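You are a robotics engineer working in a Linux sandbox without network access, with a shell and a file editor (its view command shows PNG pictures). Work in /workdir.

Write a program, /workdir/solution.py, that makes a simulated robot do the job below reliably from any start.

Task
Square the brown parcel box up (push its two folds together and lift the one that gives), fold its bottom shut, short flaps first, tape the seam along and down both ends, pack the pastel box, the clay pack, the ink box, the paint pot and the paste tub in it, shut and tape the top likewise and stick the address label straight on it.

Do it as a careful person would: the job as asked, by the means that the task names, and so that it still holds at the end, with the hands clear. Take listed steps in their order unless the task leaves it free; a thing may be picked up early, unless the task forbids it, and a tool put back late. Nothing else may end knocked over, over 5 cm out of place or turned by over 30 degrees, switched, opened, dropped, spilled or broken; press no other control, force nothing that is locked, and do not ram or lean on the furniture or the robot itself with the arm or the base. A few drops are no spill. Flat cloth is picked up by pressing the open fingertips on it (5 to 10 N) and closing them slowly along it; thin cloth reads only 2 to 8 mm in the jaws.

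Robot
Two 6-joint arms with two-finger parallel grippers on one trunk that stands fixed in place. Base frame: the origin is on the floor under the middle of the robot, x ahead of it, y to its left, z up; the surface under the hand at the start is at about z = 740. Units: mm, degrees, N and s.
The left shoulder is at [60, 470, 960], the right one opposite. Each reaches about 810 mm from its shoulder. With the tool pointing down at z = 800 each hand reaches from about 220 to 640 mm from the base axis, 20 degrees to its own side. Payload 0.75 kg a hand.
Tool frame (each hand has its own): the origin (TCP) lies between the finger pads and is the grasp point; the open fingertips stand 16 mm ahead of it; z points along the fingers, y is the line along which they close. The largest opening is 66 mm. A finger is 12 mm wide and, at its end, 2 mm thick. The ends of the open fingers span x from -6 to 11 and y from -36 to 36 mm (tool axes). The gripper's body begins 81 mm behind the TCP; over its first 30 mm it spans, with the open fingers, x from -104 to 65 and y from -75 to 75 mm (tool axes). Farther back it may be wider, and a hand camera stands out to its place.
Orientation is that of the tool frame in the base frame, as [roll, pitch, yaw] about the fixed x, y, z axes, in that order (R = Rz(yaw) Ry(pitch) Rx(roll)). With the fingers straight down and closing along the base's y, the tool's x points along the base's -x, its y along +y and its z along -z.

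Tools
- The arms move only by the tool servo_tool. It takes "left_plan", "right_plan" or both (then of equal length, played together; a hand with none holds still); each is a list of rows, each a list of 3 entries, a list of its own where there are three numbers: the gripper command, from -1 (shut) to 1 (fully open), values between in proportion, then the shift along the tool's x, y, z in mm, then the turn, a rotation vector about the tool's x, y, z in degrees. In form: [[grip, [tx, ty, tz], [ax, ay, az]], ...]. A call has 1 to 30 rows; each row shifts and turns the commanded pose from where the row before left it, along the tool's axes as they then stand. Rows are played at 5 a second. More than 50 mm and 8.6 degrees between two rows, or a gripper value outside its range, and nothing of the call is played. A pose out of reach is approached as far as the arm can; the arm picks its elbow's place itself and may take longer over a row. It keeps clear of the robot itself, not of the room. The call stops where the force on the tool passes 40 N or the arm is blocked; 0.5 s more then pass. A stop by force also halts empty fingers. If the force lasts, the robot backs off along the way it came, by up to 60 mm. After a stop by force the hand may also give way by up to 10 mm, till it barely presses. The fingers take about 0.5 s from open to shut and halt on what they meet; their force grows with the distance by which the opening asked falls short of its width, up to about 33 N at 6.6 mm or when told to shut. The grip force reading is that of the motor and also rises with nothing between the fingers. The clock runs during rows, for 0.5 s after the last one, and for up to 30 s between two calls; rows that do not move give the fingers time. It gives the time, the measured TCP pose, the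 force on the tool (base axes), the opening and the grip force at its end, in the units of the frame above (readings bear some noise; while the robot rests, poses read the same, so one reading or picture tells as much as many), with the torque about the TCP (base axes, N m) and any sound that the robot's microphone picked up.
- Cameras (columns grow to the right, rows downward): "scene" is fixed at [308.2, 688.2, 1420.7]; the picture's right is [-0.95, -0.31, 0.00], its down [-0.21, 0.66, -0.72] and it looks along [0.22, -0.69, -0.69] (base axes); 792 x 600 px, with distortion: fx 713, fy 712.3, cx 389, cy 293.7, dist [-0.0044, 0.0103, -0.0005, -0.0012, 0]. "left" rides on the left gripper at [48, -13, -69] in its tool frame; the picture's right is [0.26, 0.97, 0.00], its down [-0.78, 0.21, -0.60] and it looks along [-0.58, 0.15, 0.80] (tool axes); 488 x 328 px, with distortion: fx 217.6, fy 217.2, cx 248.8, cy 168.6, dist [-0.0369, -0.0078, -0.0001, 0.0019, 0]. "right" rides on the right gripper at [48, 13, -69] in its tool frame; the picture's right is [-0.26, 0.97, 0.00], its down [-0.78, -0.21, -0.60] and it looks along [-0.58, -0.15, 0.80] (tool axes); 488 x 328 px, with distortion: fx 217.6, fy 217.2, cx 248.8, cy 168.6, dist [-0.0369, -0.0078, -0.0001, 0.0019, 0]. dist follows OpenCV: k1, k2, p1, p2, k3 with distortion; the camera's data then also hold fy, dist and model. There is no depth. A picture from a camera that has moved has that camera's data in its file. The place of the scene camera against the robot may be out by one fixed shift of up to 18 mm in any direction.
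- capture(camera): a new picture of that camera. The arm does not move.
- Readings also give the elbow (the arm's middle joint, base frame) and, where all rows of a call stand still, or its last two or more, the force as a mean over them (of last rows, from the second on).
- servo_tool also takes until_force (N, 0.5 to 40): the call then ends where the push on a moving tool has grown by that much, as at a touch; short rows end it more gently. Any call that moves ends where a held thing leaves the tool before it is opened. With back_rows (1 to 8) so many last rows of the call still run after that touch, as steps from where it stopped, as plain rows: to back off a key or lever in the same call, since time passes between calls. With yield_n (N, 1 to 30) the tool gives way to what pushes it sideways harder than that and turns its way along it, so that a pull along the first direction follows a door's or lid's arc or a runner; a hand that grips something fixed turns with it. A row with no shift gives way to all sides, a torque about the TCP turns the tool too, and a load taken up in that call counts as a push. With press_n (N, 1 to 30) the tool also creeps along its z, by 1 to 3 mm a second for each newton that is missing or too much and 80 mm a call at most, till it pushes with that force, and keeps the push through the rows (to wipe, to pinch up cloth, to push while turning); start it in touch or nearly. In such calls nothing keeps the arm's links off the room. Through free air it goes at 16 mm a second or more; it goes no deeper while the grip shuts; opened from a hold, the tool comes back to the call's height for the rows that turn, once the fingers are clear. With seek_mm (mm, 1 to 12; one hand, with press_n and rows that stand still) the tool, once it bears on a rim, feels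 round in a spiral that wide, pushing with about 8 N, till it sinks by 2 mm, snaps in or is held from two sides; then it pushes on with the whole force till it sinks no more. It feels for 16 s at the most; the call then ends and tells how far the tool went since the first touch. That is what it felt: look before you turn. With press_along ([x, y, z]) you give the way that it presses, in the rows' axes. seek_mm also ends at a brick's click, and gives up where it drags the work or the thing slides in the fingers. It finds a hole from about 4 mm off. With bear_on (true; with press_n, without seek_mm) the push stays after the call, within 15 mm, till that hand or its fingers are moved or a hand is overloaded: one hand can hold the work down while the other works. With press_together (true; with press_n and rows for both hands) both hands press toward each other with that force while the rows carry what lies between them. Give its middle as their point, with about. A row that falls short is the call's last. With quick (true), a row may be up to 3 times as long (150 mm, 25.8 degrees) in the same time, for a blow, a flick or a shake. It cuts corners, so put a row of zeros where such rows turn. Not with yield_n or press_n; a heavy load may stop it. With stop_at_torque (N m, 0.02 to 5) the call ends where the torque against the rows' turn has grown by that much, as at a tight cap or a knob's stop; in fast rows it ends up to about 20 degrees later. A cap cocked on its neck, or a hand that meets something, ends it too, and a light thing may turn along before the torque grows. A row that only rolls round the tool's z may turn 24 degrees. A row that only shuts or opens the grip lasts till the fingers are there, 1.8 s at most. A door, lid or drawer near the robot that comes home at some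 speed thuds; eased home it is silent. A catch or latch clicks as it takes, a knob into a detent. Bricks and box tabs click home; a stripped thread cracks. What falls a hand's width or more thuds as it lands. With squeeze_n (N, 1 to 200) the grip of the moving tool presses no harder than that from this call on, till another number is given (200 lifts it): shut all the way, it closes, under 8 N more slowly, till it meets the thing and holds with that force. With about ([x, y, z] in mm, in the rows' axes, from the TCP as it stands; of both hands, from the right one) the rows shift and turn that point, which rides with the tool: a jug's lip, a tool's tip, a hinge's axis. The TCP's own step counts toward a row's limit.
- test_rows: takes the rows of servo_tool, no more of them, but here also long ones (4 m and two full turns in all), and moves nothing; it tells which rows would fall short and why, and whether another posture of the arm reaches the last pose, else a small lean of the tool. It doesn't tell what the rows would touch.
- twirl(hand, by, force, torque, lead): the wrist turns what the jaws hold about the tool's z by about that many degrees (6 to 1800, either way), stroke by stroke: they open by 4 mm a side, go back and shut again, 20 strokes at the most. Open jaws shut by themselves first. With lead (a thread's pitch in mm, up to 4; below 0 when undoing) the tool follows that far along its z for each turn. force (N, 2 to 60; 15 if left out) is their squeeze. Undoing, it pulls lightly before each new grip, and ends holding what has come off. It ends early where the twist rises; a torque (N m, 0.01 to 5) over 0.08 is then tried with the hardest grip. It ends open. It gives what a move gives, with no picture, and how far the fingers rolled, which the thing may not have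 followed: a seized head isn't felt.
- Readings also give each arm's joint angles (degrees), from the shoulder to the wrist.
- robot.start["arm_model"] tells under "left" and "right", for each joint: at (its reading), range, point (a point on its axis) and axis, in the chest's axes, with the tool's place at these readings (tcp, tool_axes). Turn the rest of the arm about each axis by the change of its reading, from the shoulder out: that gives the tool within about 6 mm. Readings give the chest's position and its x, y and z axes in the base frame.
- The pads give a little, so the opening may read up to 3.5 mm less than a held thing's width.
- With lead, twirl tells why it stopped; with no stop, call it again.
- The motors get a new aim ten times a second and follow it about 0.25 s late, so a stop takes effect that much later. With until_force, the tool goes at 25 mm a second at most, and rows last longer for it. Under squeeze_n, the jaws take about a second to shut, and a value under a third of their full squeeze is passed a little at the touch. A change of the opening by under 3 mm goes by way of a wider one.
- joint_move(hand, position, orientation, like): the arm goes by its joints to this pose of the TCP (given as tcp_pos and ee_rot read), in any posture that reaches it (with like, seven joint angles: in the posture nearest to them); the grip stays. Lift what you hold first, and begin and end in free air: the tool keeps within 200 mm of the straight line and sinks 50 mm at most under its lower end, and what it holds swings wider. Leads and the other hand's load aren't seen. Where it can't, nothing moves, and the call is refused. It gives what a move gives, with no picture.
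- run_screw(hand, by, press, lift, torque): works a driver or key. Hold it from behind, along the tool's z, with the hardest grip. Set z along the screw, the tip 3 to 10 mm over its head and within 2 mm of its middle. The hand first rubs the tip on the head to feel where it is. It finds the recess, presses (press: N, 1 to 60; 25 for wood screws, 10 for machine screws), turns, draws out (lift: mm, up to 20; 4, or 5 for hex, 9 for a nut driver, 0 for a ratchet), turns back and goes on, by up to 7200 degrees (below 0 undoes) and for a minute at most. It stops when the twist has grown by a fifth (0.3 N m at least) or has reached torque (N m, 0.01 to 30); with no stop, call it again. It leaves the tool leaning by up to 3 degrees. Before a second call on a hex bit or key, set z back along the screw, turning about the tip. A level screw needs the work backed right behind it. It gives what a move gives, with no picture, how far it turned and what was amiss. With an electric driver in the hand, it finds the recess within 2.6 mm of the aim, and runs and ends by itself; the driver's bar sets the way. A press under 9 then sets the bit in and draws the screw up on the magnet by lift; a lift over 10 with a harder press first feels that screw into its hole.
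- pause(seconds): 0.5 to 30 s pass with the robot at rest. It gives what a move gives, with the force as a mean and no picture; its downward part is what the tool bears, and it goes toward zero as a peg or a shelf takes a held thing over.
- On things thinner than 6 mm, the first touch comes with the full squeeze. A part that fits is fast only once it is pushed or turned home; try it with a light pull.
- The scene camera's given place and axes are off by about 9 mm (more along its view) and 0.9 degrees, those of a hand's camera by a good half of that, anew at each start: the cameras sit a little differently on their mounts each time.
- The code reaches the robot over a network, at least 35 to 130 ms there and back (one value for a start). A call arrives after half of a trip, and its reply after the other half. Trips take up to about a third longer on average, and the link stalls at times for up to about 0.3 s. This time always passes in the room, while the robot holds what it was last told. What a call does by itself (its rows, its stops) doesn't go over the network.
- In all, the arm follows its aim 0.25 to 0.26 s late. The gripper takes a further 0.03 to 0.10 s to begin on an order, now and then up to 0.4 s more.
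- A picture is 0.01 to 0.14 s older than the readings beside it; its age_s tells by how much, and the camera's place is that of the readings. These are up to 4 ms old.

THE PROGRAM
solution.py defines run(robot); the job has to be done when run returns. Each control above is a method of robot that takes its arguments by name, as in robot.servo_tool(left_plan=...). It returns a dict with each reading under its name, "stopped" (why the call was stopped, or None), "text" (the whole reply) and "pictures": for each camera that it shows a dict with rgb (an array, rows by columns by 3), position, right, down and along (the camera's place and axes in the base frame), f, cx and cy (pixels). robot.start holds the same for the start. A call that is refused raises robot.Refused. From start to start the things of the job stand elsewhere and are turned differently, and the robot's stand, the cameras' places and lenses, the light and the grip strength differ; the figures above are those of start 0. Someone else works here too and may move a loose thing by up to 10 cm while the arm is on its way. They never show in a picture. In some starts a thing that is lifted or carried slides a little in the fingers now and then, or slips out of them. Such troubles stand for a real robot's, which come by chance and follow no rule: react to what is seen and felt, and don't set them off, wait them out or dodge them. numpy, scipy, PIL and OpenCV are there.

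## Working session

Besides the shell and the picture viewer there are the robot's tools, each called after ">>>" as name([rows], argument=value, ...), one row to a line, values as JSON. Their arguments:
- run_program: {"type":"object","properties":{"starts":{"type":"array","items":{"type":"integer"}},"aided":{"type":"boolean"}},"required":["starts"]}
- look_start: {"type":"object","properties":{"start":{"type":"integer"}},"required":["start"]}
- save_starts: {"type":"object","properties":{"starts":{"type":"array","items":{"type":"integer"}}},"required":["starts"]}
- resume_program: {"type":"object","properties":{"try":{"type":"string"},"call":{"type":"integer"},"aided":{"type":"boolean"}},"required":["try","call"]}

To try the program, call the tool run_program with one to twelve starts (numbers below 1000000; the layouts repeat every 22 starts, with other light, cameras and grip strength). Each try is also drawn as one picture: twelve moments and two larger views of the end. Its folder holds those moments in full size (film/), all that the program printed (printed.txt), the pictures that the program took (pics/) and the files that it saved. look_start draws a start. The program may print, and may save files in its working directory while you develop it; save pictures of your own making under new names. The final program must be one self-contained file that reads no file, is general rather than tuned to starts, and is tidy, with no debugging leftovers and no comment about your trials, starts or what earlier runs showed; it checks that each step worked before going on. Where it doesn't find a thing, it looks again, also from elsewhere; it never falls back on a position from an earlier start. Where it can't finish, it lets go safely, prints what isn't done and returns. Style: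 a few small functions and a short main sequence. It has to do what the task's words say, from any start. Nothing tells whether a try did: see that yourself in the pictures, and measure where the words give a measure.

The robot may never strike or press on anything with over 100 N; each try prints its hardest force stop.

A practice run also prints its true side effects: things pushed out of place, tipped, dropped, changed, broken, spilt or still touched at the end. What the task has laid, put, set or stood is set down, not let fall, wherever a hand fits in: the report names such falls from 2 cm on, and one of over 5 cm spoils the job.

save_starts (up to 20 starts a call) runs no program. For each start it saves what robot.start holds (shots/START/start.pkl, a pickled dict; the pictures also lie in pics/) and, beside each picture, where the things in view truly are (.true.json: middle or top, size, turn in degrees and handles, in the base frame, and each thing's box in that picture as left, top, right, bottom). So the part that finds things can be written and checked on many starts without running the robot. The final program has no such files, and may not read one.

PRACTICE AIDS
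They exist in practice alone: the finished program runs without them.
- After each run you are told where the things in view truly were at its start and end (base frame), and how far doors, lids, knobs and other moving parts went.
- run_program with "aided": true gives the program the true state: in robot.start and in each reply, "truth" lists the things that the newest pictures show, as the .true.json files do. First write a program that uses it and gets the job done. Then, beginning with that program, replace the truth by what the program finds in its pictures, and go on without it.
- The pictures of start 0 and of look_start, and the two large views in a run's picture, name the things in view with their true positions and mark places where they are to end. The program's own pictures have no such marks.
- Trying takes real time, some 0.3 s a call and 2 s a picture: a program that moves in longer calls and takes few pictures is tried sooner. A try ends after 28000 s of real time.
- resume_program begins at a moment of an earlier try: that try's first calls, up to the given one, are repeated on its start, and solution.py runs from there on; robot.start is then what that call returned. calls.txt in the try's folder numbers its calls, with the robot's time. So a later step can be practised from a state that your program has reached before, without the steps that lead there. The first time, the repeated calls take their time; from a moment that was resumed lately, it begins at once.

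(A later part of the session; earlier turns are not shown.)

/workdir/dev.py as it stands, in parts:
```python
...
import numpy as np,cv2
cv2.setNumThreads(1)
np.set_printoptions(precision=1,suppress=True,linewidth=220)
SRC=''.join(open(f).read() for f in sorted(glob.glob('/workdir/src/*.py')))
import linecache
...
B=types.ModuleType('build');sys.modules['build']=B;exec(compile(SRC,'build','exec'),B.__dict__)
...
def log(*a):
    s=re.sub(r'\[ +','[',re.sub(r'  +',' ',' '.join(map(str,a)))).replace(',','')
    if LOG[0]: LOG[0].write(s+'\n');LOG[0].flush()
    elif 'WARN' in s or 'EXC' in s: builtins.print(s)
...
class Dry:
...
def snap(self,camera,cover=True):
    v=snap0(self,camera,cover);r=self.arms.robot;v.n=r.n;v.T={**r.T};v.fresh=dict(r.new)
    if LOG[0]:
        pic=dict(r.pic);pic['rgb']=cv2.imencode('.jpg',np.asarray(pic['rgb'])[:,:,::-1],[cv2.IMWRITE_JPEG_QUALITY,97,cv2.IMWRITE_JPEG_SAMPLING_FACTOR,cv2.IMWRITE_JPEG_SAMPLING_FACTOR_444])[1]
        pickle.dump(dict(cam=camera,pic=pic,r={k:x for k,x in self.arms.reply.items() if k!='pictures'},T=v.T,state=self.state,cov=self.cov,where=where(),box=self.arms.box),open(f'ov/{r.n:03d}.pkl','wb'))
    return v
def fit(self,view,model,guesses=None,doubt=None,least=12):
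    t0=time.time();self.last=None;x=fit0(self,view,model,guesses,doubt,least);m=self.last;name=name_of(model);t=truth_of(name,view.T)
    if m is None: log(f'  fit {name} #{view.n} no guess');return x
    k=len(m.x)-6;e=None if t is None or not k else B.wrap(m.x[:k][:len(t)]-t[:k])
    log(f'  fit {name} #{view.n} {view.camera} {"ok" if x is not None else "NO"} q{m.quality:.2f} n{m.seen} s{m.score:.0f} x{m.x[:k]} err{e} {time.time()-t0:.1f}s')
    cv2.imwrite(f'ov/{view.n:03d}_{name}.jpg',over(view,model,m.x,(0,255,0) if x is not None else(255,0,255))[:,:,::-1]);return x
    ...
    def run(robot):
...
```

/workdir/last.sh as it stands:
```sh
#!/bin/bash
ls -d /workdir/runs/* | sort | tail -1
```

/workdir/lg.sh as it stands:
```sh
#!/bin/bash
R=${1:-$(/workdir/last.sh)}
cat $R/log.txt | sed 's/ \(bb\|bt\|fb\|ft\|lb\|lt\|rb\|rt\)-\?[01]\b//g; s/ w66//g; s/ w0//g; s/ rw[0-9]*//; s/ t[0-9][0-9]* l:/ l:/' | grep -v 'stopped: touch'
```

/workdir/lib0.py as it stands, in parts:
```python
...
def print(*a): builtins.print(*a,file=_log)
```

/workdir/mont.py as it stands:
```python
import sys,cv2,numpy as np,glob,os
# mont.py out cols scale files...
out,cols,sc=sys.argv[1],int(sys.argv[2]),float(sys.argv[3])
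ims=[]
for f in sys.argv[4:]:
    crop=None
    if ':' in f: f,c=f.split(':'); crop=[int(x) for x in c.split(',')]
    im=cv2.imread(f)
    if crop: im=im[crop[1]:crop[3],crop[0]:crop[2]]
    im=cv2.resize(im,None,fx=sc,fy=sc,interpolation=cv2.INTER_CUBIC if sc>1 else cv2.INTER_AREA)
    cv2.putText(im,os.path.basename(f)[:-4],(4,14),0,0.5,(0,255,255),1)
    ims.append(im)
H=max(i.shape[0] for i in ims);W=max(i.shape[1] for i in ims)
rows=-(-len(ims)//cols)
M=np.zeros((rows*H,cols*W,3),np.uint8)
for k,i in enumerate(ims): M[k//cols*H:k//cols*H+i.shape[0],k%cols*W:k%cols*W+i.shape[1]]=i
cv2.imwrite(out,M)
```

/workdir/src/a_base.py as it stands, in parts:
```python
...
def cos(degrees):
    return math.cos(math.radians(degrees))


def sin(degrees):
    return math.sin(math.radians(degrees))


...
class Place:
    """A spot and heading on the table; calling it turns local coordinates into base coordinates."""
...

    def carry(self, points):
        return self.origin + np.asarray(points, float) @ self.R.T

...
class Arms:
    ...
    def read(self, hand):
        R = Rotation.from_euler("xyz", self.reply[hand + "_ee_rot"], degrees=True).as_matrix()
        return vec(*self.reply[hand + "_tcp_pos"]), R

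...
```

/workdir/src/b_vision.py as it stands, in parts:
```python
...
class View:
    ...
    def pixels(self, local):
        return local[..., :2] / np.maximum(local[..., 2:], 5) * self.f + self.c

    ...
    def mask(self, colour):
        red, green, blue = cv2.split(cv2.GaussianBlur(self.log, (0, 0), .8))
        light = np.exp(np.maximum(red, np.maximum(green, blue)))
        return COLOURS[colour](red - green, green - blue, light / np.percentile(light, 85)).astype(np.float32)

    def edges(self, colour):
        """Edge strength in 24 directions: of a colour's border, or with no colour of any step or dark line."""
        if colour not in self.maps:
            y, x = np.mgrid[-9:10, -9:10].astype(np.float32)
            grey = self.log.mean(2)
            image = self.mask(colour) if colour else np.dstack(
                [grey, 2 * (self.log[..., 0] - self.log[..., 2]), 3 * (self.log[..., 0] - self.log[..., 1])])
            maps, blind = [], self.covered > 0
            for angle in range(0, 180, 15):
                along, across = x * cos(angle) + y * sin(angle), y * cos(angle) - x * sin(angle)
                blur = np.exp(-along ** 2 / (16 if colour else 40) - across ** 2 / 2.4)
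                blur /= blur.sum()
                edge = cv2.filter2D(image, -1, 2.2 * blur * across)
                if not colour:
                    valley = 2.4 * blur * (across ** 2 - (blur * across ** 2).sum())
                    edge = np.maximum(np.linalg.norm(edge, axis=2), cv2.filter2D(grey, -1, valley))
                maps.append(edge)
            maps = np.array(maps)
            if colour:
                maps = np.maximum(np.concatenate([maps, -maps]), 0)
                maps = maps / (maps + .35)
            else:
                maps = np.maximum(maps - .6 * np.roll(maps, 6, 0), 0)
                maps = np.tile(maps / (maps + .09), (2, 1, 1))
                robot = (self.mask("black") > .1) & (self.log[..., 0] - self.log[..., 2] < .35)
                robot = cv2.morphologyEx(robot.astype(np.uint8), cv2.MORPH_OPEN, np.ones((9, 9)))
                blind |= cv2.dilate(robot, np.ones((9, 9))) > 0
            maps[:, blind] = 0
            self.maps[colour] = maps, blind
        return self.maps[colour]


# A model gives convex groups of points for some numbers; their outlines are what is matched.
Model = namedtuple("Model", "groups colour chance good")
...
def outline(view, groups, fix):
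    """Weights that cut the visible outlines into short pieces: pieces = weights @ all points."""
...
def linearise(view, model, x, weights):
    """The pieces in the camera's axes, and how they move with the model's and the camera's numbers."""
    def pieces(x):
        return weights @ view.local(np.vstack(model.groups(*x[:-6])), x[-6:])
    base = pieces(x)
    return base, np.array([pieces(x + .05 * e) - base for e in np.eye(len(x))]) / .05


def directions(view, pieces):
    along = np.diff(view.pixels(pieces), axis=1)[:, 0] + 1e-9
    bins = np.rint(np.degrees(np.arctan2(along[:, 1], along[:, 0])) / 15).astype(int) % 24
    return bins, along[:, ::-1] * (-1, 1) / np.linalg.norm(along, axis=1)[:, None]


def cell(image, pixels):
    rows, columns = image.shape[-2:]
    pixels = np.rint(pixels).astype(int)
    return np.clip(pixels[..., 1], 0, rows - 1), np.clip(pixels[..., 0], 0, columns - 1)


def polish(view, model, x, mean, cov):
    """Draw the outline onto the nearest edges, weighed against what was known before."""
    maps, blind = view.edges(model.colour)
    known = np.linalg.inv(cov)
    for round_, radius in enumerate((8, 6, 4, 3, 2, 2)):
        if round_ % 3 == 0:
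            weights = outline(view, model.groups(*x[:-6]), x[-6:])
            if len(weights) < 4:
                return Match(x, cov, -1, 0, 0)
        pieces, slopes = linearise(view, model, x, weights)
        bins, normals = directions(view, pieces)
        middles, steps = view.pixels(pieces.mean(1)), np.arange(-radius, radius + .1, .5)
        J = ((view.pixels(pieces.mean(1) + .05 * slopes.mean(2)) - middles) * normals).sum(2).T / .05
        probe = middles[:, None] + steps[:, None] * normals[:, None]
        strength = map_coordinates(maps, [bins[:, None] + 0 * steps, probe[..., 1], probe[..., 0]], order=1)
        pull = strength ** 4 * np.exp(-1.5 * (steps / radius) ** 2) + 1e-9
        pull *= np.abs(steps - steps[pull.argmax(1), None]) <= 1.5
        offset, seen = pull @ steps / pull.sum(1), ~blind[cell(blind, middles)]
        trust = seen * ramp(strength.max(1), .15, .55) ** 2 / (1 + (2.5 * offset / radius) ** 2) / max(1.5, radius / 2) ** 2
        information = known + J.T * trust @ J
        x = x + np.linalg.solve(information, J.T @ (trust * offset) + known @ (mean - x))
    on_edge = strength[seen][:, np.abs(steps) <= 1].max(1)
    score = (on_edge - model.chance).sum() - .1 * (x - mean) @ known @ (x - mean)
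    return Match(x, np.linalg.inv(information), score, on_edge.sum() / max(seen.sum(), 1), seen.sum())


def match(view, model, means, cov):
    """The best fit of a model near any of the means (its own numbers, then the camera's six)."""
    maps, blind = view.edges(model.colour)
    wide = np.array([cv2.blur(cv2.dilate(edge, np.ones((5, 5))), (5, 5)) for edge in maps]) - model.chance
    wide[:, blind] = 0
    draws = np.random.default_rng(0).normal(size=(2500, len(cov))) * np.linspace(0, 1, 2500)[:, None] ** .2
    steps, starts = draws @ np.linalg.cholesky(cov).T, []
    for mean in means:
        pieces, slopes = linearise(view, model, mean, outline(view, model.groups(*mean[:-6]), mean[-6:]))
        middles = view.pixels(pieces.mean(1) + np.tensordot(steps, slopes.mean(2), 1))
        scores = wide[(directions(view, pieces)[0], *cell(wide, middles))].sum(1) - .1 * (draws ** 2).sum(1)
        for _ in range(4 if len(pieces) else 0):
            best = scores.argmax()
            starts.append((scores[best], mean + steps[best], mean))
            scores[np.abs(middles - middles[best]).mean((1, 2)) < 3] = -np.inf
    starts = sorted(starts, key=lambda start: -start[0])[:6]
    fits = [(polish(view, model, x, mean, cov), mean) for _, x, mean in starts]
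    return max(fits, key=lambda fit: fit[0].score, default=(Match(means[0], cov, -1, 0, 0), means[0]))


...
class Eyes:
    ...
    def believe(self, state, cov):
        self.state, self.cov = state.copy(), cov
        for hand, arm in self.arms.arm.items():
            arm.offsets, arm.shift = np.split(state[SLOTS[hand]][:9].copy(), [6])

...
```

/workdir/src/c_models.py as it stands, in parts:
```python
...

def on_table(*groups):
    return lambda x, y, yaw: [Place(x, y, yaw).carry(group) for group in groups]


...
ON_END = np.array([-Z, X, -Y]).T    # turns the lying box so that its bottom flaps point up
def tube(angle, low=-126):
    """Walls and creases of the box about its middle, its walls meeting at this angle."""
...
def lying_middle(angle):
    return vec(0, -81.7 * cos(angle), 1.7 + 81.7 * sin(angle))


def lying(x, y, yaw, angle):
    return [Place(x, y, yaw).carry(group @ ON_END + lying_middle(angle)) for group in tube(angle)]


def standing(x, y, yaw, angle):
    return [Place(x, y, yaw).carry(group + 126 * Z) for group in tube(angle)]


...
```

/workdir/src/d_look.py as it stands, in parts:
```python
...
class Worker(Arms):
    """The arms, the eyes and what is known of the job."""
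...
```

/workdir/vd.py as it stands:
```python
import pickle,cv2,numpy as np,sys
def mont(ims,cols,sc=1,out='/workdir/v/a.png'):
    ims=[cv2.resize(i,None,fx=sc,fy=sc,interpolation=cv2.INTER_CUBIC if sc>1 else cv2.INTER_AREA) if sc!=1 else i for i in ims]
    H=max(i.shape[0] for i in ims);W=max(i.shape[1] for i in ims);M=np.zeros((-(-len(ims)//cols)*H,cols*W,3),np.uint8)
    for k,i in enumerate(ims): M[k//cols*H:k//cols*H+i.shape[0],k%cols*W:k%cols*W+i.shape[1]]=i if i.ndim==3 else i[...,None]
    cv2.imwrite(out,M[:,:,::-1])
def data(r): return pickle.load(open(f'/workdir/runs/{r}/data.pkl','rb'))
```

```bash
cd /workdir; tail -4 runs/082_start15/log.txt | cut -c1-200; sed -n '/== open_box/,$p' runs/082_start21/log.txt | sed 's/ F\[[^]]*\]//g; s/ t[0-9][0-9]* / /; s/ w0//g' | cut -c1-170; grep -h "fit .*_BOX" runs/082_start{0,14}/log.txt | tail -34 | grep -v FLAT | cut -c1-120
```

```text
#61 bend_over:10 t155 l:[301 -72 774] e[3 -4 10] F[-1 5 2] w0 r:[414 -303 763] e[1 4 5] F[1 0 1] w0 lw13
#62 bend_over:11 t156 l:[298 -70 766] e[1 -2 2] F[1 0 1] w0 r:[415 -307 758] e[2 1 0] F[-3 0 2] w0 lw13
#63 bend_over:11 t157 l:[298 -69 765] e[0 0 0] F[0 -1 2] w0 r:[413 -308 757] e[0 0 0] F[4 1 -3] w0 lw13
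EXC Trouble('a hand fell short') ['open_box2:912' 'bend_over:830' 'settle:307' 'move:269' 'play:76' 'play:281']
== open_box #34 real 162
#35 crack_open:4 l:[431 75 899] e[1 -1 8] r:[454 -280 905] e[1 1 6]
#36 crack_open:4 l:[423 95 879] e[2 -2 9] r:[457 -314 878] e[2 2 5]
#37 crack_open:5 l:[425 92 768] e[4 -1 8] r:[459 -313 768] e[3 3 6]
#38 crack_open:6 l:[421 93 759] e[0 0 -1] r:[455 -314 763] e[0 3 0]
#39 crack_open:6 r:[456 -317 762] e[0 0 0]
#40 crack_open:7 l:[420 94 739] e[-1 1 7] r:[457 -316 743] e[2 0 4]
#41 crack_open:9 r:[457 -316 748] e[2 0 1]
#42 crack_open:10 r:[456 -301 747] e[2 0 2]
#43 crack_open:11 r:[454 -300 744] e[0 2 -1]
#44 crack_open:11 r:[453 -302 744] e[-1 -1 -1]
#45 crack_open:14 r:[456 -301 747] e[2 0 2] l:[428 89 740] e[7 -4 8]
#46 crack_open:14 r:[456 -300 760] e[2 0 4] l:[430 89 740] e[8 -4 8] lw7
#47 crack_open:14 r:[456 -298 775] e[2 0 4] l:[430 90 740] e[9 -4 8] lw12
#48 crack_open:14 r:[458 -292 795] e[4 1 6] l:[430 90 740] e[8 -3 8] lw20
#49 crack_open:14 r:[456 -283 818] e[3 -1 4] l:[429 90 740] e[8 -3 8] lw27
#50 crack_open:14 r:[455 -268 847] e[4 -4 4] l:[429 91 740] e[8 -3 8] lw37
#51 crack_open:14 r:[452 -243 871] e[3 -3 6] l:[429 91 740] e[8 -3 8] lw50
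#52 crack_open:14 r:[450 -218 887] e[3 -2 6] l:[429 90 740] e[8 -3 8] lw62
#53 crack_open:15 r:[456 -315 867] e[1 1 4] l:[429 90 740] e[8 -3 8] lw13
#54 crack_open:16 l:[421 114 894] e[2 -2 4] r:[457 -316 947] e[2 0 4] lw13
#55 look:2 l:[429 46 984] e[1 0 6] w66 r:[434 -227 1001] e[0 -1 6] w66 lw13
#56 look:2 l:[417 19 1026] e[0 0 6] w66 r:[417 -203 1026] e[-1 0 6] w66 lw13
 fit LYING_BOX #58 left ok q0.52 n107 s29 x[444.1 -30.8 3.7 12.3] errNone 2.5s
 fit LYING_BOX #59 right ok q0.54 n104 s30 x[443.1 -28.6 3.4 13.5] errNone 2.0s
== open_box2 #59 real 201
#60 bend_over:9 l:[309 -64 917] e[1 -1 8] r:[454 -314 909] e[2 1 6] rw13
#61 bend_over:9 l:[302 -70 913] e[2 -1 9] r:[455 -323 903] e[2 1 5] rw13
#62 bend_over:10 l:[309 -97 774] e[3 -3 9] r:[453 -313 764] e[1 3 6] rw13
#63 bend_over:11 l:[306 -93 764] e[1 0 0] r:[454 -316 757] e[2 0 0] rw13
#64 bend_over:11 r:[451 -316 758] e[-1 0 0] rw13
 WARN bend_over:12 {'left stand': (-2 2)}
#65 bend_over:12 l:[339 -102 748] e[1 -5 10] lw11
#66 bend_over:13 r:[453 -299 759] e[2 5 3] lw12
#67 bend_over:14 r:[441 -93 882] e[2 2 9] rw111
#68 bend_over:14 r:[438 -66 869] e[1 3 10] lw122
#69 bend_over:15 r:[449 -227 865] e[2 1 6] rw106
 WARN bend_over:16 {'left stand': (-30 9)}
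#70 bend_over:16 r:[453 -294 964] e[2 0 6] l:[276 -20 969] e[0 0 4] lw54
#71 look:2 l:[413 19 1023] e[-1 0 7] w66 r:[421 -202 1024] e[0 0 7] w66 lw54
#72 look:2 l:[419 22 1029] e[0 0 9] w66 r:[419 -201 1026] e[0 -1 7] w66 lw54
 fit LYING_BOX #74 left ok q0.61 n133 s47 x[452.6 -25.2 5.1 55.5] errNone 5.0s
 fit LYING_BOX #75 right ok q0.61 n92 s33 x[453.1 -25.4 5. 55.4] errNone 2.0s
== stand #75 real 237
#76 stand_up:7 l:[349 296 1023] e[-2 -1 4] w66 r:[352 -182 943] e[1 0 6] w66 lw54
#77 stand_up:7 l:[319 329 1027] e[-2 -1 3] w66 r:[330 -135 965] e[1 0 7] w66 lw54
#78 stand_up:8 r:[330 -133 896] e[1 2 7] w66 lw54
#79 stand_up:9 r:[382 -119 880] e[2 2 9] w66 lw54
#80 stand_up:10 r:[383 -120 890] e[3 1 8] w66 lw54
#81 pinch_flap:1 r:[383 -120 891] e[3 1 9] w3 bb-11 lw51
#82 stand_up:12 r:[370 -120 947] e[1 1 7] w2 lw63
#83 stand_up:14 r:[389 -131 998] e[1 -1 6] w2 lw70
#84 stand_up:14 r:[388 -132 987] e[1 -1 5] w2 lw68
#85 stand_up:16 r:[383 -117 953] e[1 2 11] w2 lw67
#86 stand_up:17 r:[384 -119 950] e[1 1 8] w53 lw67
#87 stand_up:18 r:[370 -127 1037] e[2 -2 8] w53 lw67
#88 look:2 l:[358 117 1070] e[0 0 5] w66 r:[360 -204 1071] e[2 -3 5] w66 lw67
 fit STANDING_BOX #90 left ok q0.70 n168 s76 x[406.4 -29.5 0.7 67.6] err[1.2 4.7 0.7 0.5] 4.1s
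 fit STANDING_BOX #91 right ok q0.77 n137 s71 x[405.3 -31. 0.7 67.5] err[0.1 3.3 0.7 0.4] 1.8s
== square #91 real 269
#92 shear:5 l:[355 57 1047] e[0 0 7] w53 r:[364 -121 1046] e[1 -1 8] w53 | box[437 41 866] y-180 t90 lw67
#93 shear:6 l:[354 58 1038] e[-1 0 -1] w53 r:[362 -122 1037] e[-1 -1 -1] w53 | box[437 41 866] y-180 t90 lw67
#94 shear:6 r:[362 -119 1038] e[-1 1 0] w53 | box[437 41 866] y-180 t90 lw67
#95 shear:7 l:[357 47 948] e[1 -1 3] w53 r:[379 -110 949] e[1 1 4] w53 | box[437 41 866] y-180 t90 lw67
#96 pinch_flap:1 l:[356 47 947] e[1 0 2] w2 | box[437 42 866] y-180 t89 fb-3 lw67
#97 pinch_flap:1 r:[379 -111 947] e[1 0 2] w3 | box[437 41 867] y-180 t89 bb-5 fb-4 lw67
#98 shear:10 l:[354 47 978] e[-1 -1 4] w2 r:[380 -111 977] e[2 0 3] w2 | box[436 42 897] y-179 t89 bb-5 fb-4 lw67
#99 shear:12 l:[319 65 979] e[1 0 5] w2 r:[405 -106 980] e[0 0 5] w2 | box[401 60 899] y180 t89 bb-6 fb-4 lw91
#100 shear:13 l:[318 65 979] e[1 -1 5] w53 | box[419 59 903] y180 t91 bb-5 lw84
#101 shear:14 l:[321 197 1038] e[1 -1 4] w53 | box[426 59 904] y180 t91 bb-5 lw82
#102 shear:16 r:[363 -125 976] e[1 -1 6] w2 | box[483 -8 901] y142 t91 bb-5 lw81
#103 shear:17 r:[363 -124 947] e[1 0 7] w2 | box[482 -6 873] y142 t91 bb-5 lw81
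#104 shear:18 r:[363 -124 947] e[2 0 7] w53 | box[485 -5 866] y142 t90 lw81
#105 shear:19 r:[350 -125 1038] e[0 -2 9] w53 | box[485 -5 866] y142 t90 lw81
#106 look:2 l:[360 103 1071] e[-1 -1 6] w66 r:[361 -216 1071] e[0 -2 6] w66 | box[485 -5 866] y142 t90 lw81
 fit STANDING_BOX #108 left ok q0.70 n182 s82 x[424. -54. -37.2 82. ] err[-1.1 6.6 0.8 1.1] 3.8s
 fit STANDING_BOX #109 right ok q0.78 n135 s72 x[422.1 -55.3 -37.6 82.3] err[-3. 5.3 0.4 1.4] 1.8s
== done [0.2 -0.3 0. -2.6 2.5 1.1 0.1 -3.2 -3.8 6.4 -2.6 0.6] [-0. -0.1 -0.2 1.2 1.5 -3.9 3.7 -2. -1.8 -0.1 -3.4 0.1]
 fit LYING_BOX #57 left ok q0.54 n109 s32 x[452.7 -27.7 -1.9 14.4] err[-4.3 -0.7 1.1 0.3] 4.7s
 fit LYING_BOX #58 right ok q0.59 n109 s37 x[452.8 -26.4 -2.1 14.8] err[-4.2 0.6 0.9 0.7] 3.2s
 fit LYING_BOX #73 left ok q0.60 n129 s44 x[457.3 -23.5 -1.1 56.4] err[-3.7 1.5 -0.1 2. ] 2.9s
 fit LYING_BOX #74 right ok q0.64 n95 s36 x[457.7 -25.2 -1.1 56.2] err[-3.3 -0.2 -0.1 1.8] 2.2s
 fit STANDING_BOX #88 left ok q0.68 n157 s66 x[390.8 -20. 1.2 67.1] err[-0.8 0.8 0.2 -0. ] 4.1s
 fit STANDING_BOX #89 right ok q0.80 n139 s76 x[391.5 -21.3 1.3 67.2] err[-0. -0.5 0.3 0.1] 1.9s
 fit STANDING_BOX #106 left ok q0.70 n191 s85 x[422.3 -49.7 -38.1 80.8] err[0.2 4.7 -0.1 1. ] 3.0s
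 fit STANDING_BOX #107 right ok q0.82 n138 s77 x[420.9 -52.1 -38.3 81.2] err[-1.2 2.4 -0.3 1.4] 1.8s
 fit LYING_BOX #57 left ok q0.62 n102 s38 x[466.6 36.3 -5.4 13.6] err[-3.4 4.3 0.6 0.2] 3.3s
 fit LYING_BOX #58 right ok q0.56 n108 s34 x[466.9 36.9 -5.4 14.7] err[-3.1 4.9 0.6 1.3] 2.3s
 fit LYING_BOX #70 left ok q0.65 n129 s51 x[473.8 35.5 -5.2 55.4] err[-3.2 4.5 0.8 2.2] 4.5s
 fit LYING_BOX #71 right ok q0.67 n96 s40 x[473.7 34.7 -5.6 55.3] err[-3.3 3.7 0.4 2.1] 2.7s
 fit STANDING_BOX #84 left ok q0.70 n167 s74 x[406.9 -26.3 -0.3 67.6] err[-1.3 8. -0.3 0.5] 4.1s
 fit STANDING_BOX #85 right ok q0.80 n148 s82 x[406.1 -28.4 -0.4 67.6] err[-2.1 5.9 -0.4 0.5] 1.9s
 fit STANDING_BOX #101 left ok q0.72 n193 s91 x[423.2 -54.3 -38.3 82.3] err[-3. 9.3 -0.3 1.4] 5.2s
 fit STANDING_BOX #102 right ok q0.81 n145 s80 x[422.2 -56.7 -38.5 82.5] err[-4. 6.9 -0.5 1.6] 2.1s
```

```bash
cd /workdir; python mont.py v/a.png 4 .8 $(ls runs/082_start21/ov/*LYING*.jpg runs/082_start21/ov/*STAND*.jpg | head -12)
```

```text
(no output)
```

View /workdir/v/a.png

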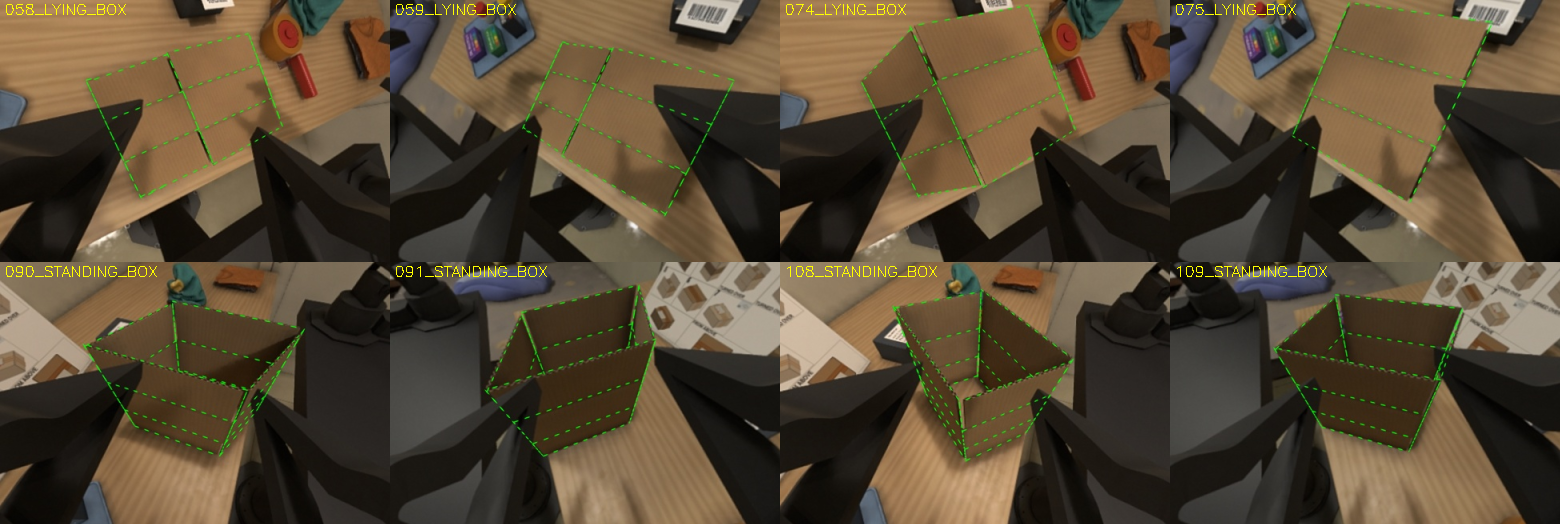

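```bash
cd /workdir; cat > rp.py <<'E'
"""offline replay of saved views"""
from dev import *
from vd import mont
class Fake:
    def capture(s,camera): return {'pictures':{camera:s.pic}}
def load(run,n,bot=None):
    d=pickle.load(open(f'/workdir/runs/{run}/ov/{n:03d}.pkl','rb'));pic=dict(d['pic']);pic['rgb']=cv2.imdecode(pic['rgb'],1)[:,:,::-1].copy()
    if bot is None:
        r=Fake();r.start=d['r'];bot=B.Worker(r);bot.eyes.believe(d['state'],d['cov']);bot.box=d['box']
    bot.robot.pic=pic;bot.reply=d['r'];v=bot.eyes.snap(d['cam']);v.T=d['T'];v.where=d['where'];return bot,v
def views(run,where=None):
    out=[]
    for f in sorted(glob.glob(f'/workdir/runs/{run}/ov/*.pkl')):
        d=pickle.load(open(f,'rb'));out.append((int(f[-7:-4]),d['cam'],d['where']))
    return out
E
cat > t.py <<'E'
from rp import *
import cProfile,pstats
def f():
    bot,v=load('082_start21',90);print(bot.eyes.fit(v,B.STANDING_BOX,[(410,-42,0,a) for a in(60,70,80)],(16,16,5,4)))
    bot,v=load('082_start21',91,bot);print(bot.eyes.fit(v,B.STANDING_BOX))
    bot,v=load('082_start21',19);print(bot.eyes.fit(v,B.FLAT_BOX,[(455,y,w) for y in(-80,10) for w in range(-42,43,12)],(35,35,5)))
cProfile.run('f()','/tmp/p');pstats.Stats('/tmp/p').sort_stats('cumtime').print_stats(22)
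E
timeout 100 python t.py | cut -c1-130 | grep -v '^$'; env | grep -i thread; nproc
```

```text
[406.3 -29.7   0.7  67.6]
[405.3 -31.2   0.7  67.5]
[492.   -5.2 -32.4]
Tue Dec 22 06:45:50 2026    /tmp/p
         326229 function calls (325612 primitive calls) in 11.324 seconds
   Ordered by: cumulative time
   List reduced from 350 to 22 due to restriction <22>
   ncalls  tottime  percall  cumtime  percall filename:lineno(function)
        1    0.000    0.000   11.324   11.324 {built-in method builtins.exec}
        1    0.004    0.004   11.324   11.324 <string>:1(<module>)
        1    0.001    0.001   11.319   11.319 /workdir/t.py:3(f)
        3    0.002    0.001   11.280    3.760 build:570(fit)
        3    2.397    0.799   11.276    3.759 build:500(match)
       19    0.408    0.021    6.679    0.352 build:390(edges)
       72    4.688    0.065    4.688    0.065 {filter2D}
       16    0.029    0.002    1.086    0.068 build:474(polish)
        3    1.066    0.355    1.066    0.355 {method 'repeat' of 'numpy.ndarray' objects}
      116    0.012    0.000    0.990    0.009 build:454(linearise)
     1224    0.040    0.000    0.975    0.001 build:456(pieces)
    14764    0.049    0.000    0.606    0.000 build:81(__init__)
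    38550    0.546    0.000    0.546    0.000 {built-in method numpy.array}
      728    0.083    0.000    0.541    0.001 build:647(standing)
      334    0.518    0.002    0.518    0.002 build:365(pixels)
    16206    0.044    0.000    0.509    0.000 build:48(turn)
    14796    0.040    0.000    0.503    0.000 build:64(Rz)
    16206    0.459    0.000    0.459    0.000 {Rodrigues}
      548    0.017    0.000    0.342    0.001 build:613(<lambda>)
     1229    0.278    0.000    0.278    0.000 {method 'reduce' of 'numpy.ufunc' objects}
      463    0.001    0.000    0.165    0.000 {method 'mean' of 'numpy.ndarray' objects}
2
```

```bash
cd /workdir; python - <<'E'
b=open('src/b_vision.py').read()
i=b.index('    def edges(self, colour):');j=b.index('# A model gives convex')
b=b[:i]+'''    def edges(self, colour):
        """Edge strength in 24 directions: of a colour's border, or with no colour of any step or dark line."""
        if colour not in self.maps:
            grey, blind = cv2.blur(self.log @ np.float32([1, 1, 1]) / 3, (1, 1)), self.covered > 0
            image = self.mask(colour) if colour else cv2.transform(self.log, np.array([[1 / 3] * 3, [2, 0, -2], [3, -3, 0]]))
            slopes = [cv2.Sobel(cv2.GaussianBlur(image, (0, 0), .7), -1, *way, scale=.33) for way in ((1, 0), (0, 1))]
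            bends = [cv2.Sobel(cv2.GaussianBlur(grey, (0, 0), .7), -1, *way, scale=.8) for way in ((2, 0), (1, 1), (0, 2))]
            maps = []
            for angle in range(0, 180, 15):
                c, s = cos(angle), sin(angle)
                line = np.zeros((11, 11), np.float32)
                line[tuple(np.rint(5 + np.outer((s, c), np.arange(-5, 6) / max(abs(s), abs(c)))).astype(int))] = 1 / 11
                edge = cv2.filter2D(cv2.addWeighted(slopes[0], -s, slopes[1], c, 0), -1, line)
                if not colour:
                    valley = cv2.filter2D(s * s * bends[0] - 2 * s * c * bends[1] + c * c * bends[2], -1, line)
                    edge = np.maximum(np.sqrt(cv2.transform(edge * edge, np.ones((1, 3)))), valley)
                maps.append(edge)
            if colour:
                maps, half = [np.maximum(side * edge, 0) for side in (1, -1) for edge in maps], .35
            else:
                maps, half = [np.maximum(edge - .6 * maps[k - 6], 0) for k, edge in enumerate(maps)], .09
                robot = (self.mask("black") > .1) & (self.log[..., 0] - self.log[..., 2] < .35)
                robot = cv2.morphologyEx(robot.astype(np.uint8), cv2.MORPH_OPEN, np.ones((9, 9)))
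                blind |= cv2.dilate(robot, np.ones((9, 9))) > 0
            self.maps[colour] = np.array([edge / (edge + half) * ~blind for edge in maps]), blind
        return self.maps[colour]


'''.replace('cv2.blur(self.log @ np.float32([1, 1, 1]) / 3, (1, 1))','cv2.transform(self.log, np.ones((1, 3)) / 3)').replace("Edge strength in 24 directions","Edge strength every 15 degrees")+b[j:]
b=b.replace('''def directions(view, pieces):
    along = np.diff(view.pixels(pieces), axis=1)[:, 0] + 1e-9
    bins = np.rint(np.degrees(np.arctan2(along[:, 1], along[:, 0])) / 15).astype(int) % 24
''','''def directions(view, pieces, maps):
    along = np.diff(view.pixels(pieces), axis=1)[:, 0] + 1e-9
    bins = np.rint(np.degrees(np.arctan2(along[:, 1], along[:, 0])) / 15).astype(int) % len(maps)
''').replace('bins, normals = directions(view, pieces)','bins, normals = directions(view, pieces, maps)')
i=b.index('    wide = np.array([cv2.blur');j=b.index('    starts = sorted(starts')
b=b[:i]+'''    wide = np.array([((cv2.blur(cv2.dilate(edge, np.ones((5, 5))), (5, 5)) - model.chance) * ~blind)[::2, ::2] for edge in maps])
    draws = np.random.default_rng(0).normal(size=(2000, len(cov))) * np.linspace(0, 1, 2000)[:, None] ** .2
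    steps, starts = draws @ np.linalg.cholesky(cov).T, []
    for mean in means:
        weights = outline(view, model.groups(*mean[:-6]), mean[-6:])
        pieces, slopes = linearise(view, model, mean, weights[::1 + len(weights) // 110])
        middles = np.concatenate([view.pixels(pieces.mean(1) + np.tensordot(some, slopes.mean(2), 1)).astype(np.float32)
                                  for some in np.split(steps, 50)])
        scores = wide[(directions(view, pieces, maps)[0], *cell(wide, middles / 2))].sum(1) - .1 * (draws ** 2).sum(1)
        for _ in range(4 if len(pieces) else 0):
            best = scores.argmax()
            starts.append((scores[best] * len(weights) / len(pieces), mean + steps[best], mean))
            scores[np.abs(middles[:, ::5] - middles[best, ::5]).mean((1, 2)) < 3] = -np.inf
'''+b[j:]
b=b.replace("key=lambda start: -start[0])[:6]","key=lambda start: -start[0])[:5]").replace("pixels = np.rint(pixels).astype(int)\n    return np.clip","pixels = np.rint(pixels).astype(np.int32)\n    return np.clip")
b=b.replace("np.percentile(light, 85)","float(np.percentile(light[::4, ::4], 85))")
open('src/b_vision.py','w').write(b)
c=open('src/c_models.py').read()
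c=c.replace('''def on_table(*groups):
    return lambda x, y, yaw: [Place(x, y, yaw).carry(group) for group in groups]''','''def on_table(*groups):
    return lambda *pose: Place(*pose).carry(groups)''')
c=c.replace("[Place(x, y, yaw).carry(group @ ON_END + lying_middle(angle)) for group in tube(angle)]","Place(x, y, yaw).carry([group @ ON_END + lying_middle(angle) for group in tube(angle)])").replace("[Place(x, y, yaw).carry(group + 126 * Z) for group in tube(angle)]","Place(x, y, yaw).carry([group + 126 * Z for group in tube(angle)])")
open('src/c_models.py','w').write(c)
a=open('src/a_base.py').read()
a=a.replace('''    def carry(self, points):
        return self.origin + np.asarray(points, float) @ self.R.T''','''    def carry(self, groups):
        return [self.origin + np.asarray(points, float) @ self.R.T for points in groups]''')
open('src/a_base.py','w').write(a)
d=open('dev.py').read()
d=d.replace("cv2.setNumThreads(1)","cv2.setNumThreads(1)\nimport ctypes\nif not os.environ.get('NOMALLOC'): _c=ctypes.CDLL('libc.so.6');_c.mallopt(-3,1<<25);_c.mallopt(-1,1<<27)")
open('dev.py','w').write(d)
E
timeout 100 python t.py | cut -c1-130 | grep -v '^$' | head -20;NOMALLOC=1 timeout 100 python t.py | cut -c1-130 | grep -v '^$' | head -16
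```

```text
[405.8 -29.3   0.7  67.6]
[404.8 -30.8   0.7  67.5]
[491.1  -5.6 -32.2]
Tue Dec 22 06:46:30 2026    /tmp/p
         227195 function calls (226624 primitive calls) in 1.558 seconds
   Ordered by: cumulative time
   List reduced from 344 to 22 due to restriction <22>
   ncalls  tottime  percall  cumtime  percall filename:lineno(function)
        1    0.000    0.000    1.558    1.558 {built-in method builtins.exec}
        1    0.000    0.000    1.558    1.558 <string>:1(<module>)
        1    0.000    0.000    1.558    1.558 /workdir/t.py:3(f)
        3    0.000    0.000    1.526    0.509 build:567(fit)
        3    0.116    0.039    1.524    0.508 build:496(match)
       17    0.053    0.003    0.510    0.030 build:390(edges)
       14    0.026    0.002    0.478    0.034 build:470(polish)
    10502    0.406    0.000    0.406    0.000 {built-in method numpy.array}
      104    0.011    0.000    0.325    0.003 build:450(linearise)
     1098    0.035    0.000    0.312    0.000 build:452(pieces)
      660    0.036    0.000    0.156    0.000 build:644(standing)
     2380    0.003    0.000    0.133    0.000 {method 'mean' of 'numpy.ndarray' objects}
[405.8 -29.3   0.7  67.6]
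[404.8 -30.8   0.7  67.5]
[491.1  -5.6 -32.2]
Tue Dec 22 06:46:32 2026    /tmp/p
         227195 function calls (226624 primitive calls) in 1.364 seconds
   Ordered by: cumulative time
   List reduced from 344 to 22 due to restriction <22>
   ncalls  tottime  percall  cumtime  percall filename:lineno(function)
        1    0.000    0.000    1.364    1.364 {built-in method builtins.exec}
        1    0.001    0.001    1.364    1.364 <string>:1(<module>)
        1    0.001    0.001    1.363    1.363 /workdir/t.py:3(f)
        3    0.001    0.000    1.331    0.444 build:567(fit)
        3    0.106    0.035    1.328    0.443 build:496(match)
       14    0.025    0.002    0.454    0.032 build:470(polish)
       17    0.069    0.004    0.375    0.022 build:390(edges)
      104    0.010    0.000    0.306    0.003 build:450(linearise)
```

```bash
cd /workdir; ./lg.sh runs/066_start33 | sed 's/ F\[[^]]*\]//g' | cut -c1-170; cat runs/061_start33/log.txt | sed 's/ F\[[^]]*\]//g; s/ [bflr][bt]-\?[0-9]*//g' | cut -c1-150; python mont.py v/a.png 4 .8 runs/075_start33/pics/{539_right,545_left,548_left,564_left,571_left,605_left}.png  runs/075_start33/pics/547_scene.png:150,80,638,408 runs/075_start33/pics/595_scene.png:150,80,638,408
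```

```text
#89 at l:[302 22 975] e[0 0 8] r:[525 -145 979] e[1 2 8] | box[478 -2 866] y141 t90 lw83 rb-2
#90 0 l:[315 12 974] e[-1 0 7] r:[511 -136 980] e[1 0 9] | box[478 -2 866] y141 t90 lw83
#91 12 l:[323 4 973] e[-2 -1 6] r:[501 -130 979] e[-1 -1 9] | box[477 -3 866] y140 t90 lb12 lw83 rb13
#92 35 l:[336 -11 965] e[-5 -2 6] r:[488 -120 973] e[2 -5 10] | box[477 -3 866] y140 t90 bb-2 lb31 lw84 rb34
#93 60 l:[350 -23 951] e[-5 -3 8] r:[477 -111 958] e[5 -7 12] | box[477 -3 866] y140 t90 bb-2 fb-2 lb56 lw86 rb58
#94 85 l:[359 -27 934] e[-3 -2 14] r:[473 -106 940] e[8 -7 17] | box[478 -2 866] y140 t90 bb-5 fb-2 lb76 lw87 rb82
#95 112 l:[359 -28 908] e[-1 -4 15] r:[472 -105 905] e[5 -4 8] | box[474 -6 866] y140 t90 bb-6 lb115 lw88 rb113
#97 short l:[354 -18 912] e[1 1 7] r:[458 -114 1011] e[-1 1 10] | box[472 -6 866] y137 t90 bb-2 lb59 lw87 rb112
[413.6 -63.3 740. ]
#104 two l:[354 -17 912] e[0 2 8] r:[408 -76 901] e[2 -3 1] | box[472 -5 866] y137 t90 bb-2 lb111 lw88 rb112
#106 left out l:[288 41 982] e[0 -1 8] r:[407 -76 899] e[2 -3 -1] | box[472 -5 866] y137 t90 bb-2 lb112 lw88 rb100
#110 grip l:[410 51 975] e[1 -1 8] w2 r:[407 -76 899] e[2 -3 -1] | box[471 -5 866] y137 t90 bb-2 fb-2 lb112 lw88 rb100
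#111 25 l:[392 32 974] e[1 -2 11] w2 r:[407 -76 898] e[1 -3 -2] | box[470 -5 866] y138 t90 bb-2 bt2 fb21 lb112 lw88 rb100
#112 55 l:[372 10 953] e[-3 -6 10] w3 r:[407 -76 898] e[1 -3 -2] | box[470 -5 866] y138 t90 bb-2 bt2 fb54 lb113 lw88 rb100
#113 right out l:[371 9 953] e[-5 -7 10] w3 r:[403 -85 1040] e[-4 1 7] | box[469 -6 867] y138 t90 bb-2 fb54 ft-2 lb89 rb86
#115 at l:[370 10 944] e[-2 -2 9] w2 r:[348 -155 983] e[0 -1 7] | box[472 0 867] y138 t90 bb-2 fb64 lb89 lw88 rb87
#116 0 l:[370 10 944] e[-2 -3 9] w3 r:[360 -142 983] e[-1 -2 7] | box[472 0 867] y138 t90 bb-2 fb64 lb89 lw88 rb87
#117 12 l:[371 10 943] e[-1 -2 8] w3 r:[370 -131 983] e[1 0 7] | box[474 1 867] y138 t90 bb8 fb65 lb89 lw88 rb87
#118 35 l:[380 17 940] e[8 5 5] w3 r:[386 -119 973] e[2 -4 6] | box[484 13 865] y141 t90 bb12 fb67 lb89 lw88 rb88
#119 60 l:[382 18 940] e[10 6 5] w3 r:[400 -104 962] e[4 -2 12] | box[485 15 865] y141 t89 bb38 fb67 lb89 lw88 rb88
#120 80 l:[385 21 939] e[13 9 4] w3 r:[406 -97 954] e[4 -1 23] | box[488 18 864] y141 t89 bb49 fb68 lb89 lw88 rb89
#121 92 l:[387 23 938] e[15 11 3] w3 r:[409 -96 954] e[-19 23 34] | box[489 20 863] y141 t89 bb49 fb68 lb89 lw88 rb89
#124 left out l:[313 28 983] e[-2 -2 8] w19 r:[421 -110 934] e[-7 9 15] | box[484 17 866] y144 t90 bb90 bt-2 fb38 lb90 lw92 rb90
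#127 at l:[409 2 996] e[-2 0 11] w50 r:[421 -110 934] e[-7 9 15] | box[484 17 866] y144 t90 bb90 bt-2 fb38 lb90 lw92 rb90
#128 35 l:[403 -8 986] e[3 2 11] w49 r:[421 -110 934] e[-7 9 15] | box[484 17 866] y144 t90 bb90 bt-2 fb44 lb90 lw92 rb90
#129 55 l:[391 -19 969] e[2 2 8] w50 r:[421 -110 934] e[-7 9 15] | box[484 17 866] y144 t90 bb90 bt-2 fb63 lb90 lw92 rb90
#130 75 l:[387 -25 949] e[4 3 6] w50 r:[421 -110 934] e[-7 9 15] | box[484 17 866] y144 t90 bb90 bt-2 fb80 lb90 lw92 rb90
#131 92 l:[385 -26 936] e[4 4 9] w49 r:[421 -110 934] e[-7 9 15] | box[484 17 866] y144 t90 bb90 bt-2 fb90 lb90 lw92 rb90
#132 across l:[381 -30 931] e[2 2 8] w50 r:[421 -110 934] e[-7 9 15] | box[484 17 866] y144 t90 bb90 bt-2 fb90 lb90 lw92 rb90
#134 held l:[379 -32 931] e[-1 0 9] w49 r:[404 -150 999] e[-2 0 4] | box[481 14 866] y144 t90 bb89 fb90 lb90 rb90
[425.5 -70.2 740. ]
#225 at t402 l:[469 42 850] e[0 0 0] w66 r:[334 -142 850] e[0 -1 1] w0 | box[476 -6 866] y142 t90 rw90
#228 pinch t404 l:[465 33 858] e[6 3 8] w66 r:[351 -133 850] e[8 -3 1] w0 | box[483 -3 876] y144 t93 rw90
#230 lift t406 l:[466 32 921] e[6 2 15] w66 r:[348 -131 907] e[5 -1 3] w0 | box[483 -6 940] y145 t98 rw90
#232 level t410 l:[478 64 915] e[6 1 10] w66 r:[386 -112 922] e[3 2 8] w0 | box[504 33 943] y154 t94 rw90
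#234 45 t412 l:[478 64 916] e[7 1 10] w66 r:[386 -111 922] e[3 3 8] w0 | box[482 47 961] y156 t90 rw90
#236 90 t414 l:[478 65 917] e[6 2 12] w66 r:[385 -111 921] e[3 3 7] w0 | box[454 63 956] y-139 t86 rw90
#238 135 t417 l:[478 65 917] e[6 3 12] w66 r:[390 -115 921] e[7 -1 7] w0 | box[437 70 928] y-35 t84 rw90
#240 180 t419 l:[476 66 913] e[5 3 8] w66 r:[392 -116 921] e[9 -2 7] w0 | box[441 66 893] y-32 t84 rw90
#241 pitch t422 l:[480 65 890] e[8 2 16] w66 r:[394 -118 883] e[11 -4 9] w0 | box[444 65 860] y-32 t86 lw90 rw90
#243 down t424 l:[482 65 833] e[10 2 15] w66 r:[395 -119 826] e[13 -5 8] w0 | box[446 64 803] y-31 t86 lw90 rw90
#246 free t427 l:[503 113 954] e[3 -3 10] w66 r:[355 -167 949] e[0 0 5] w0 | box[442 60 787] y-32 t90 rw90
{'name': 'brown parcel box', 'centre': [442.0, 60.0, 787.0], 'size': [220.0, 91.0, 4.0], 'yaw': -32.0, 'tilt': 90, 'foot_top_z': [742.0, 833.0]}
```

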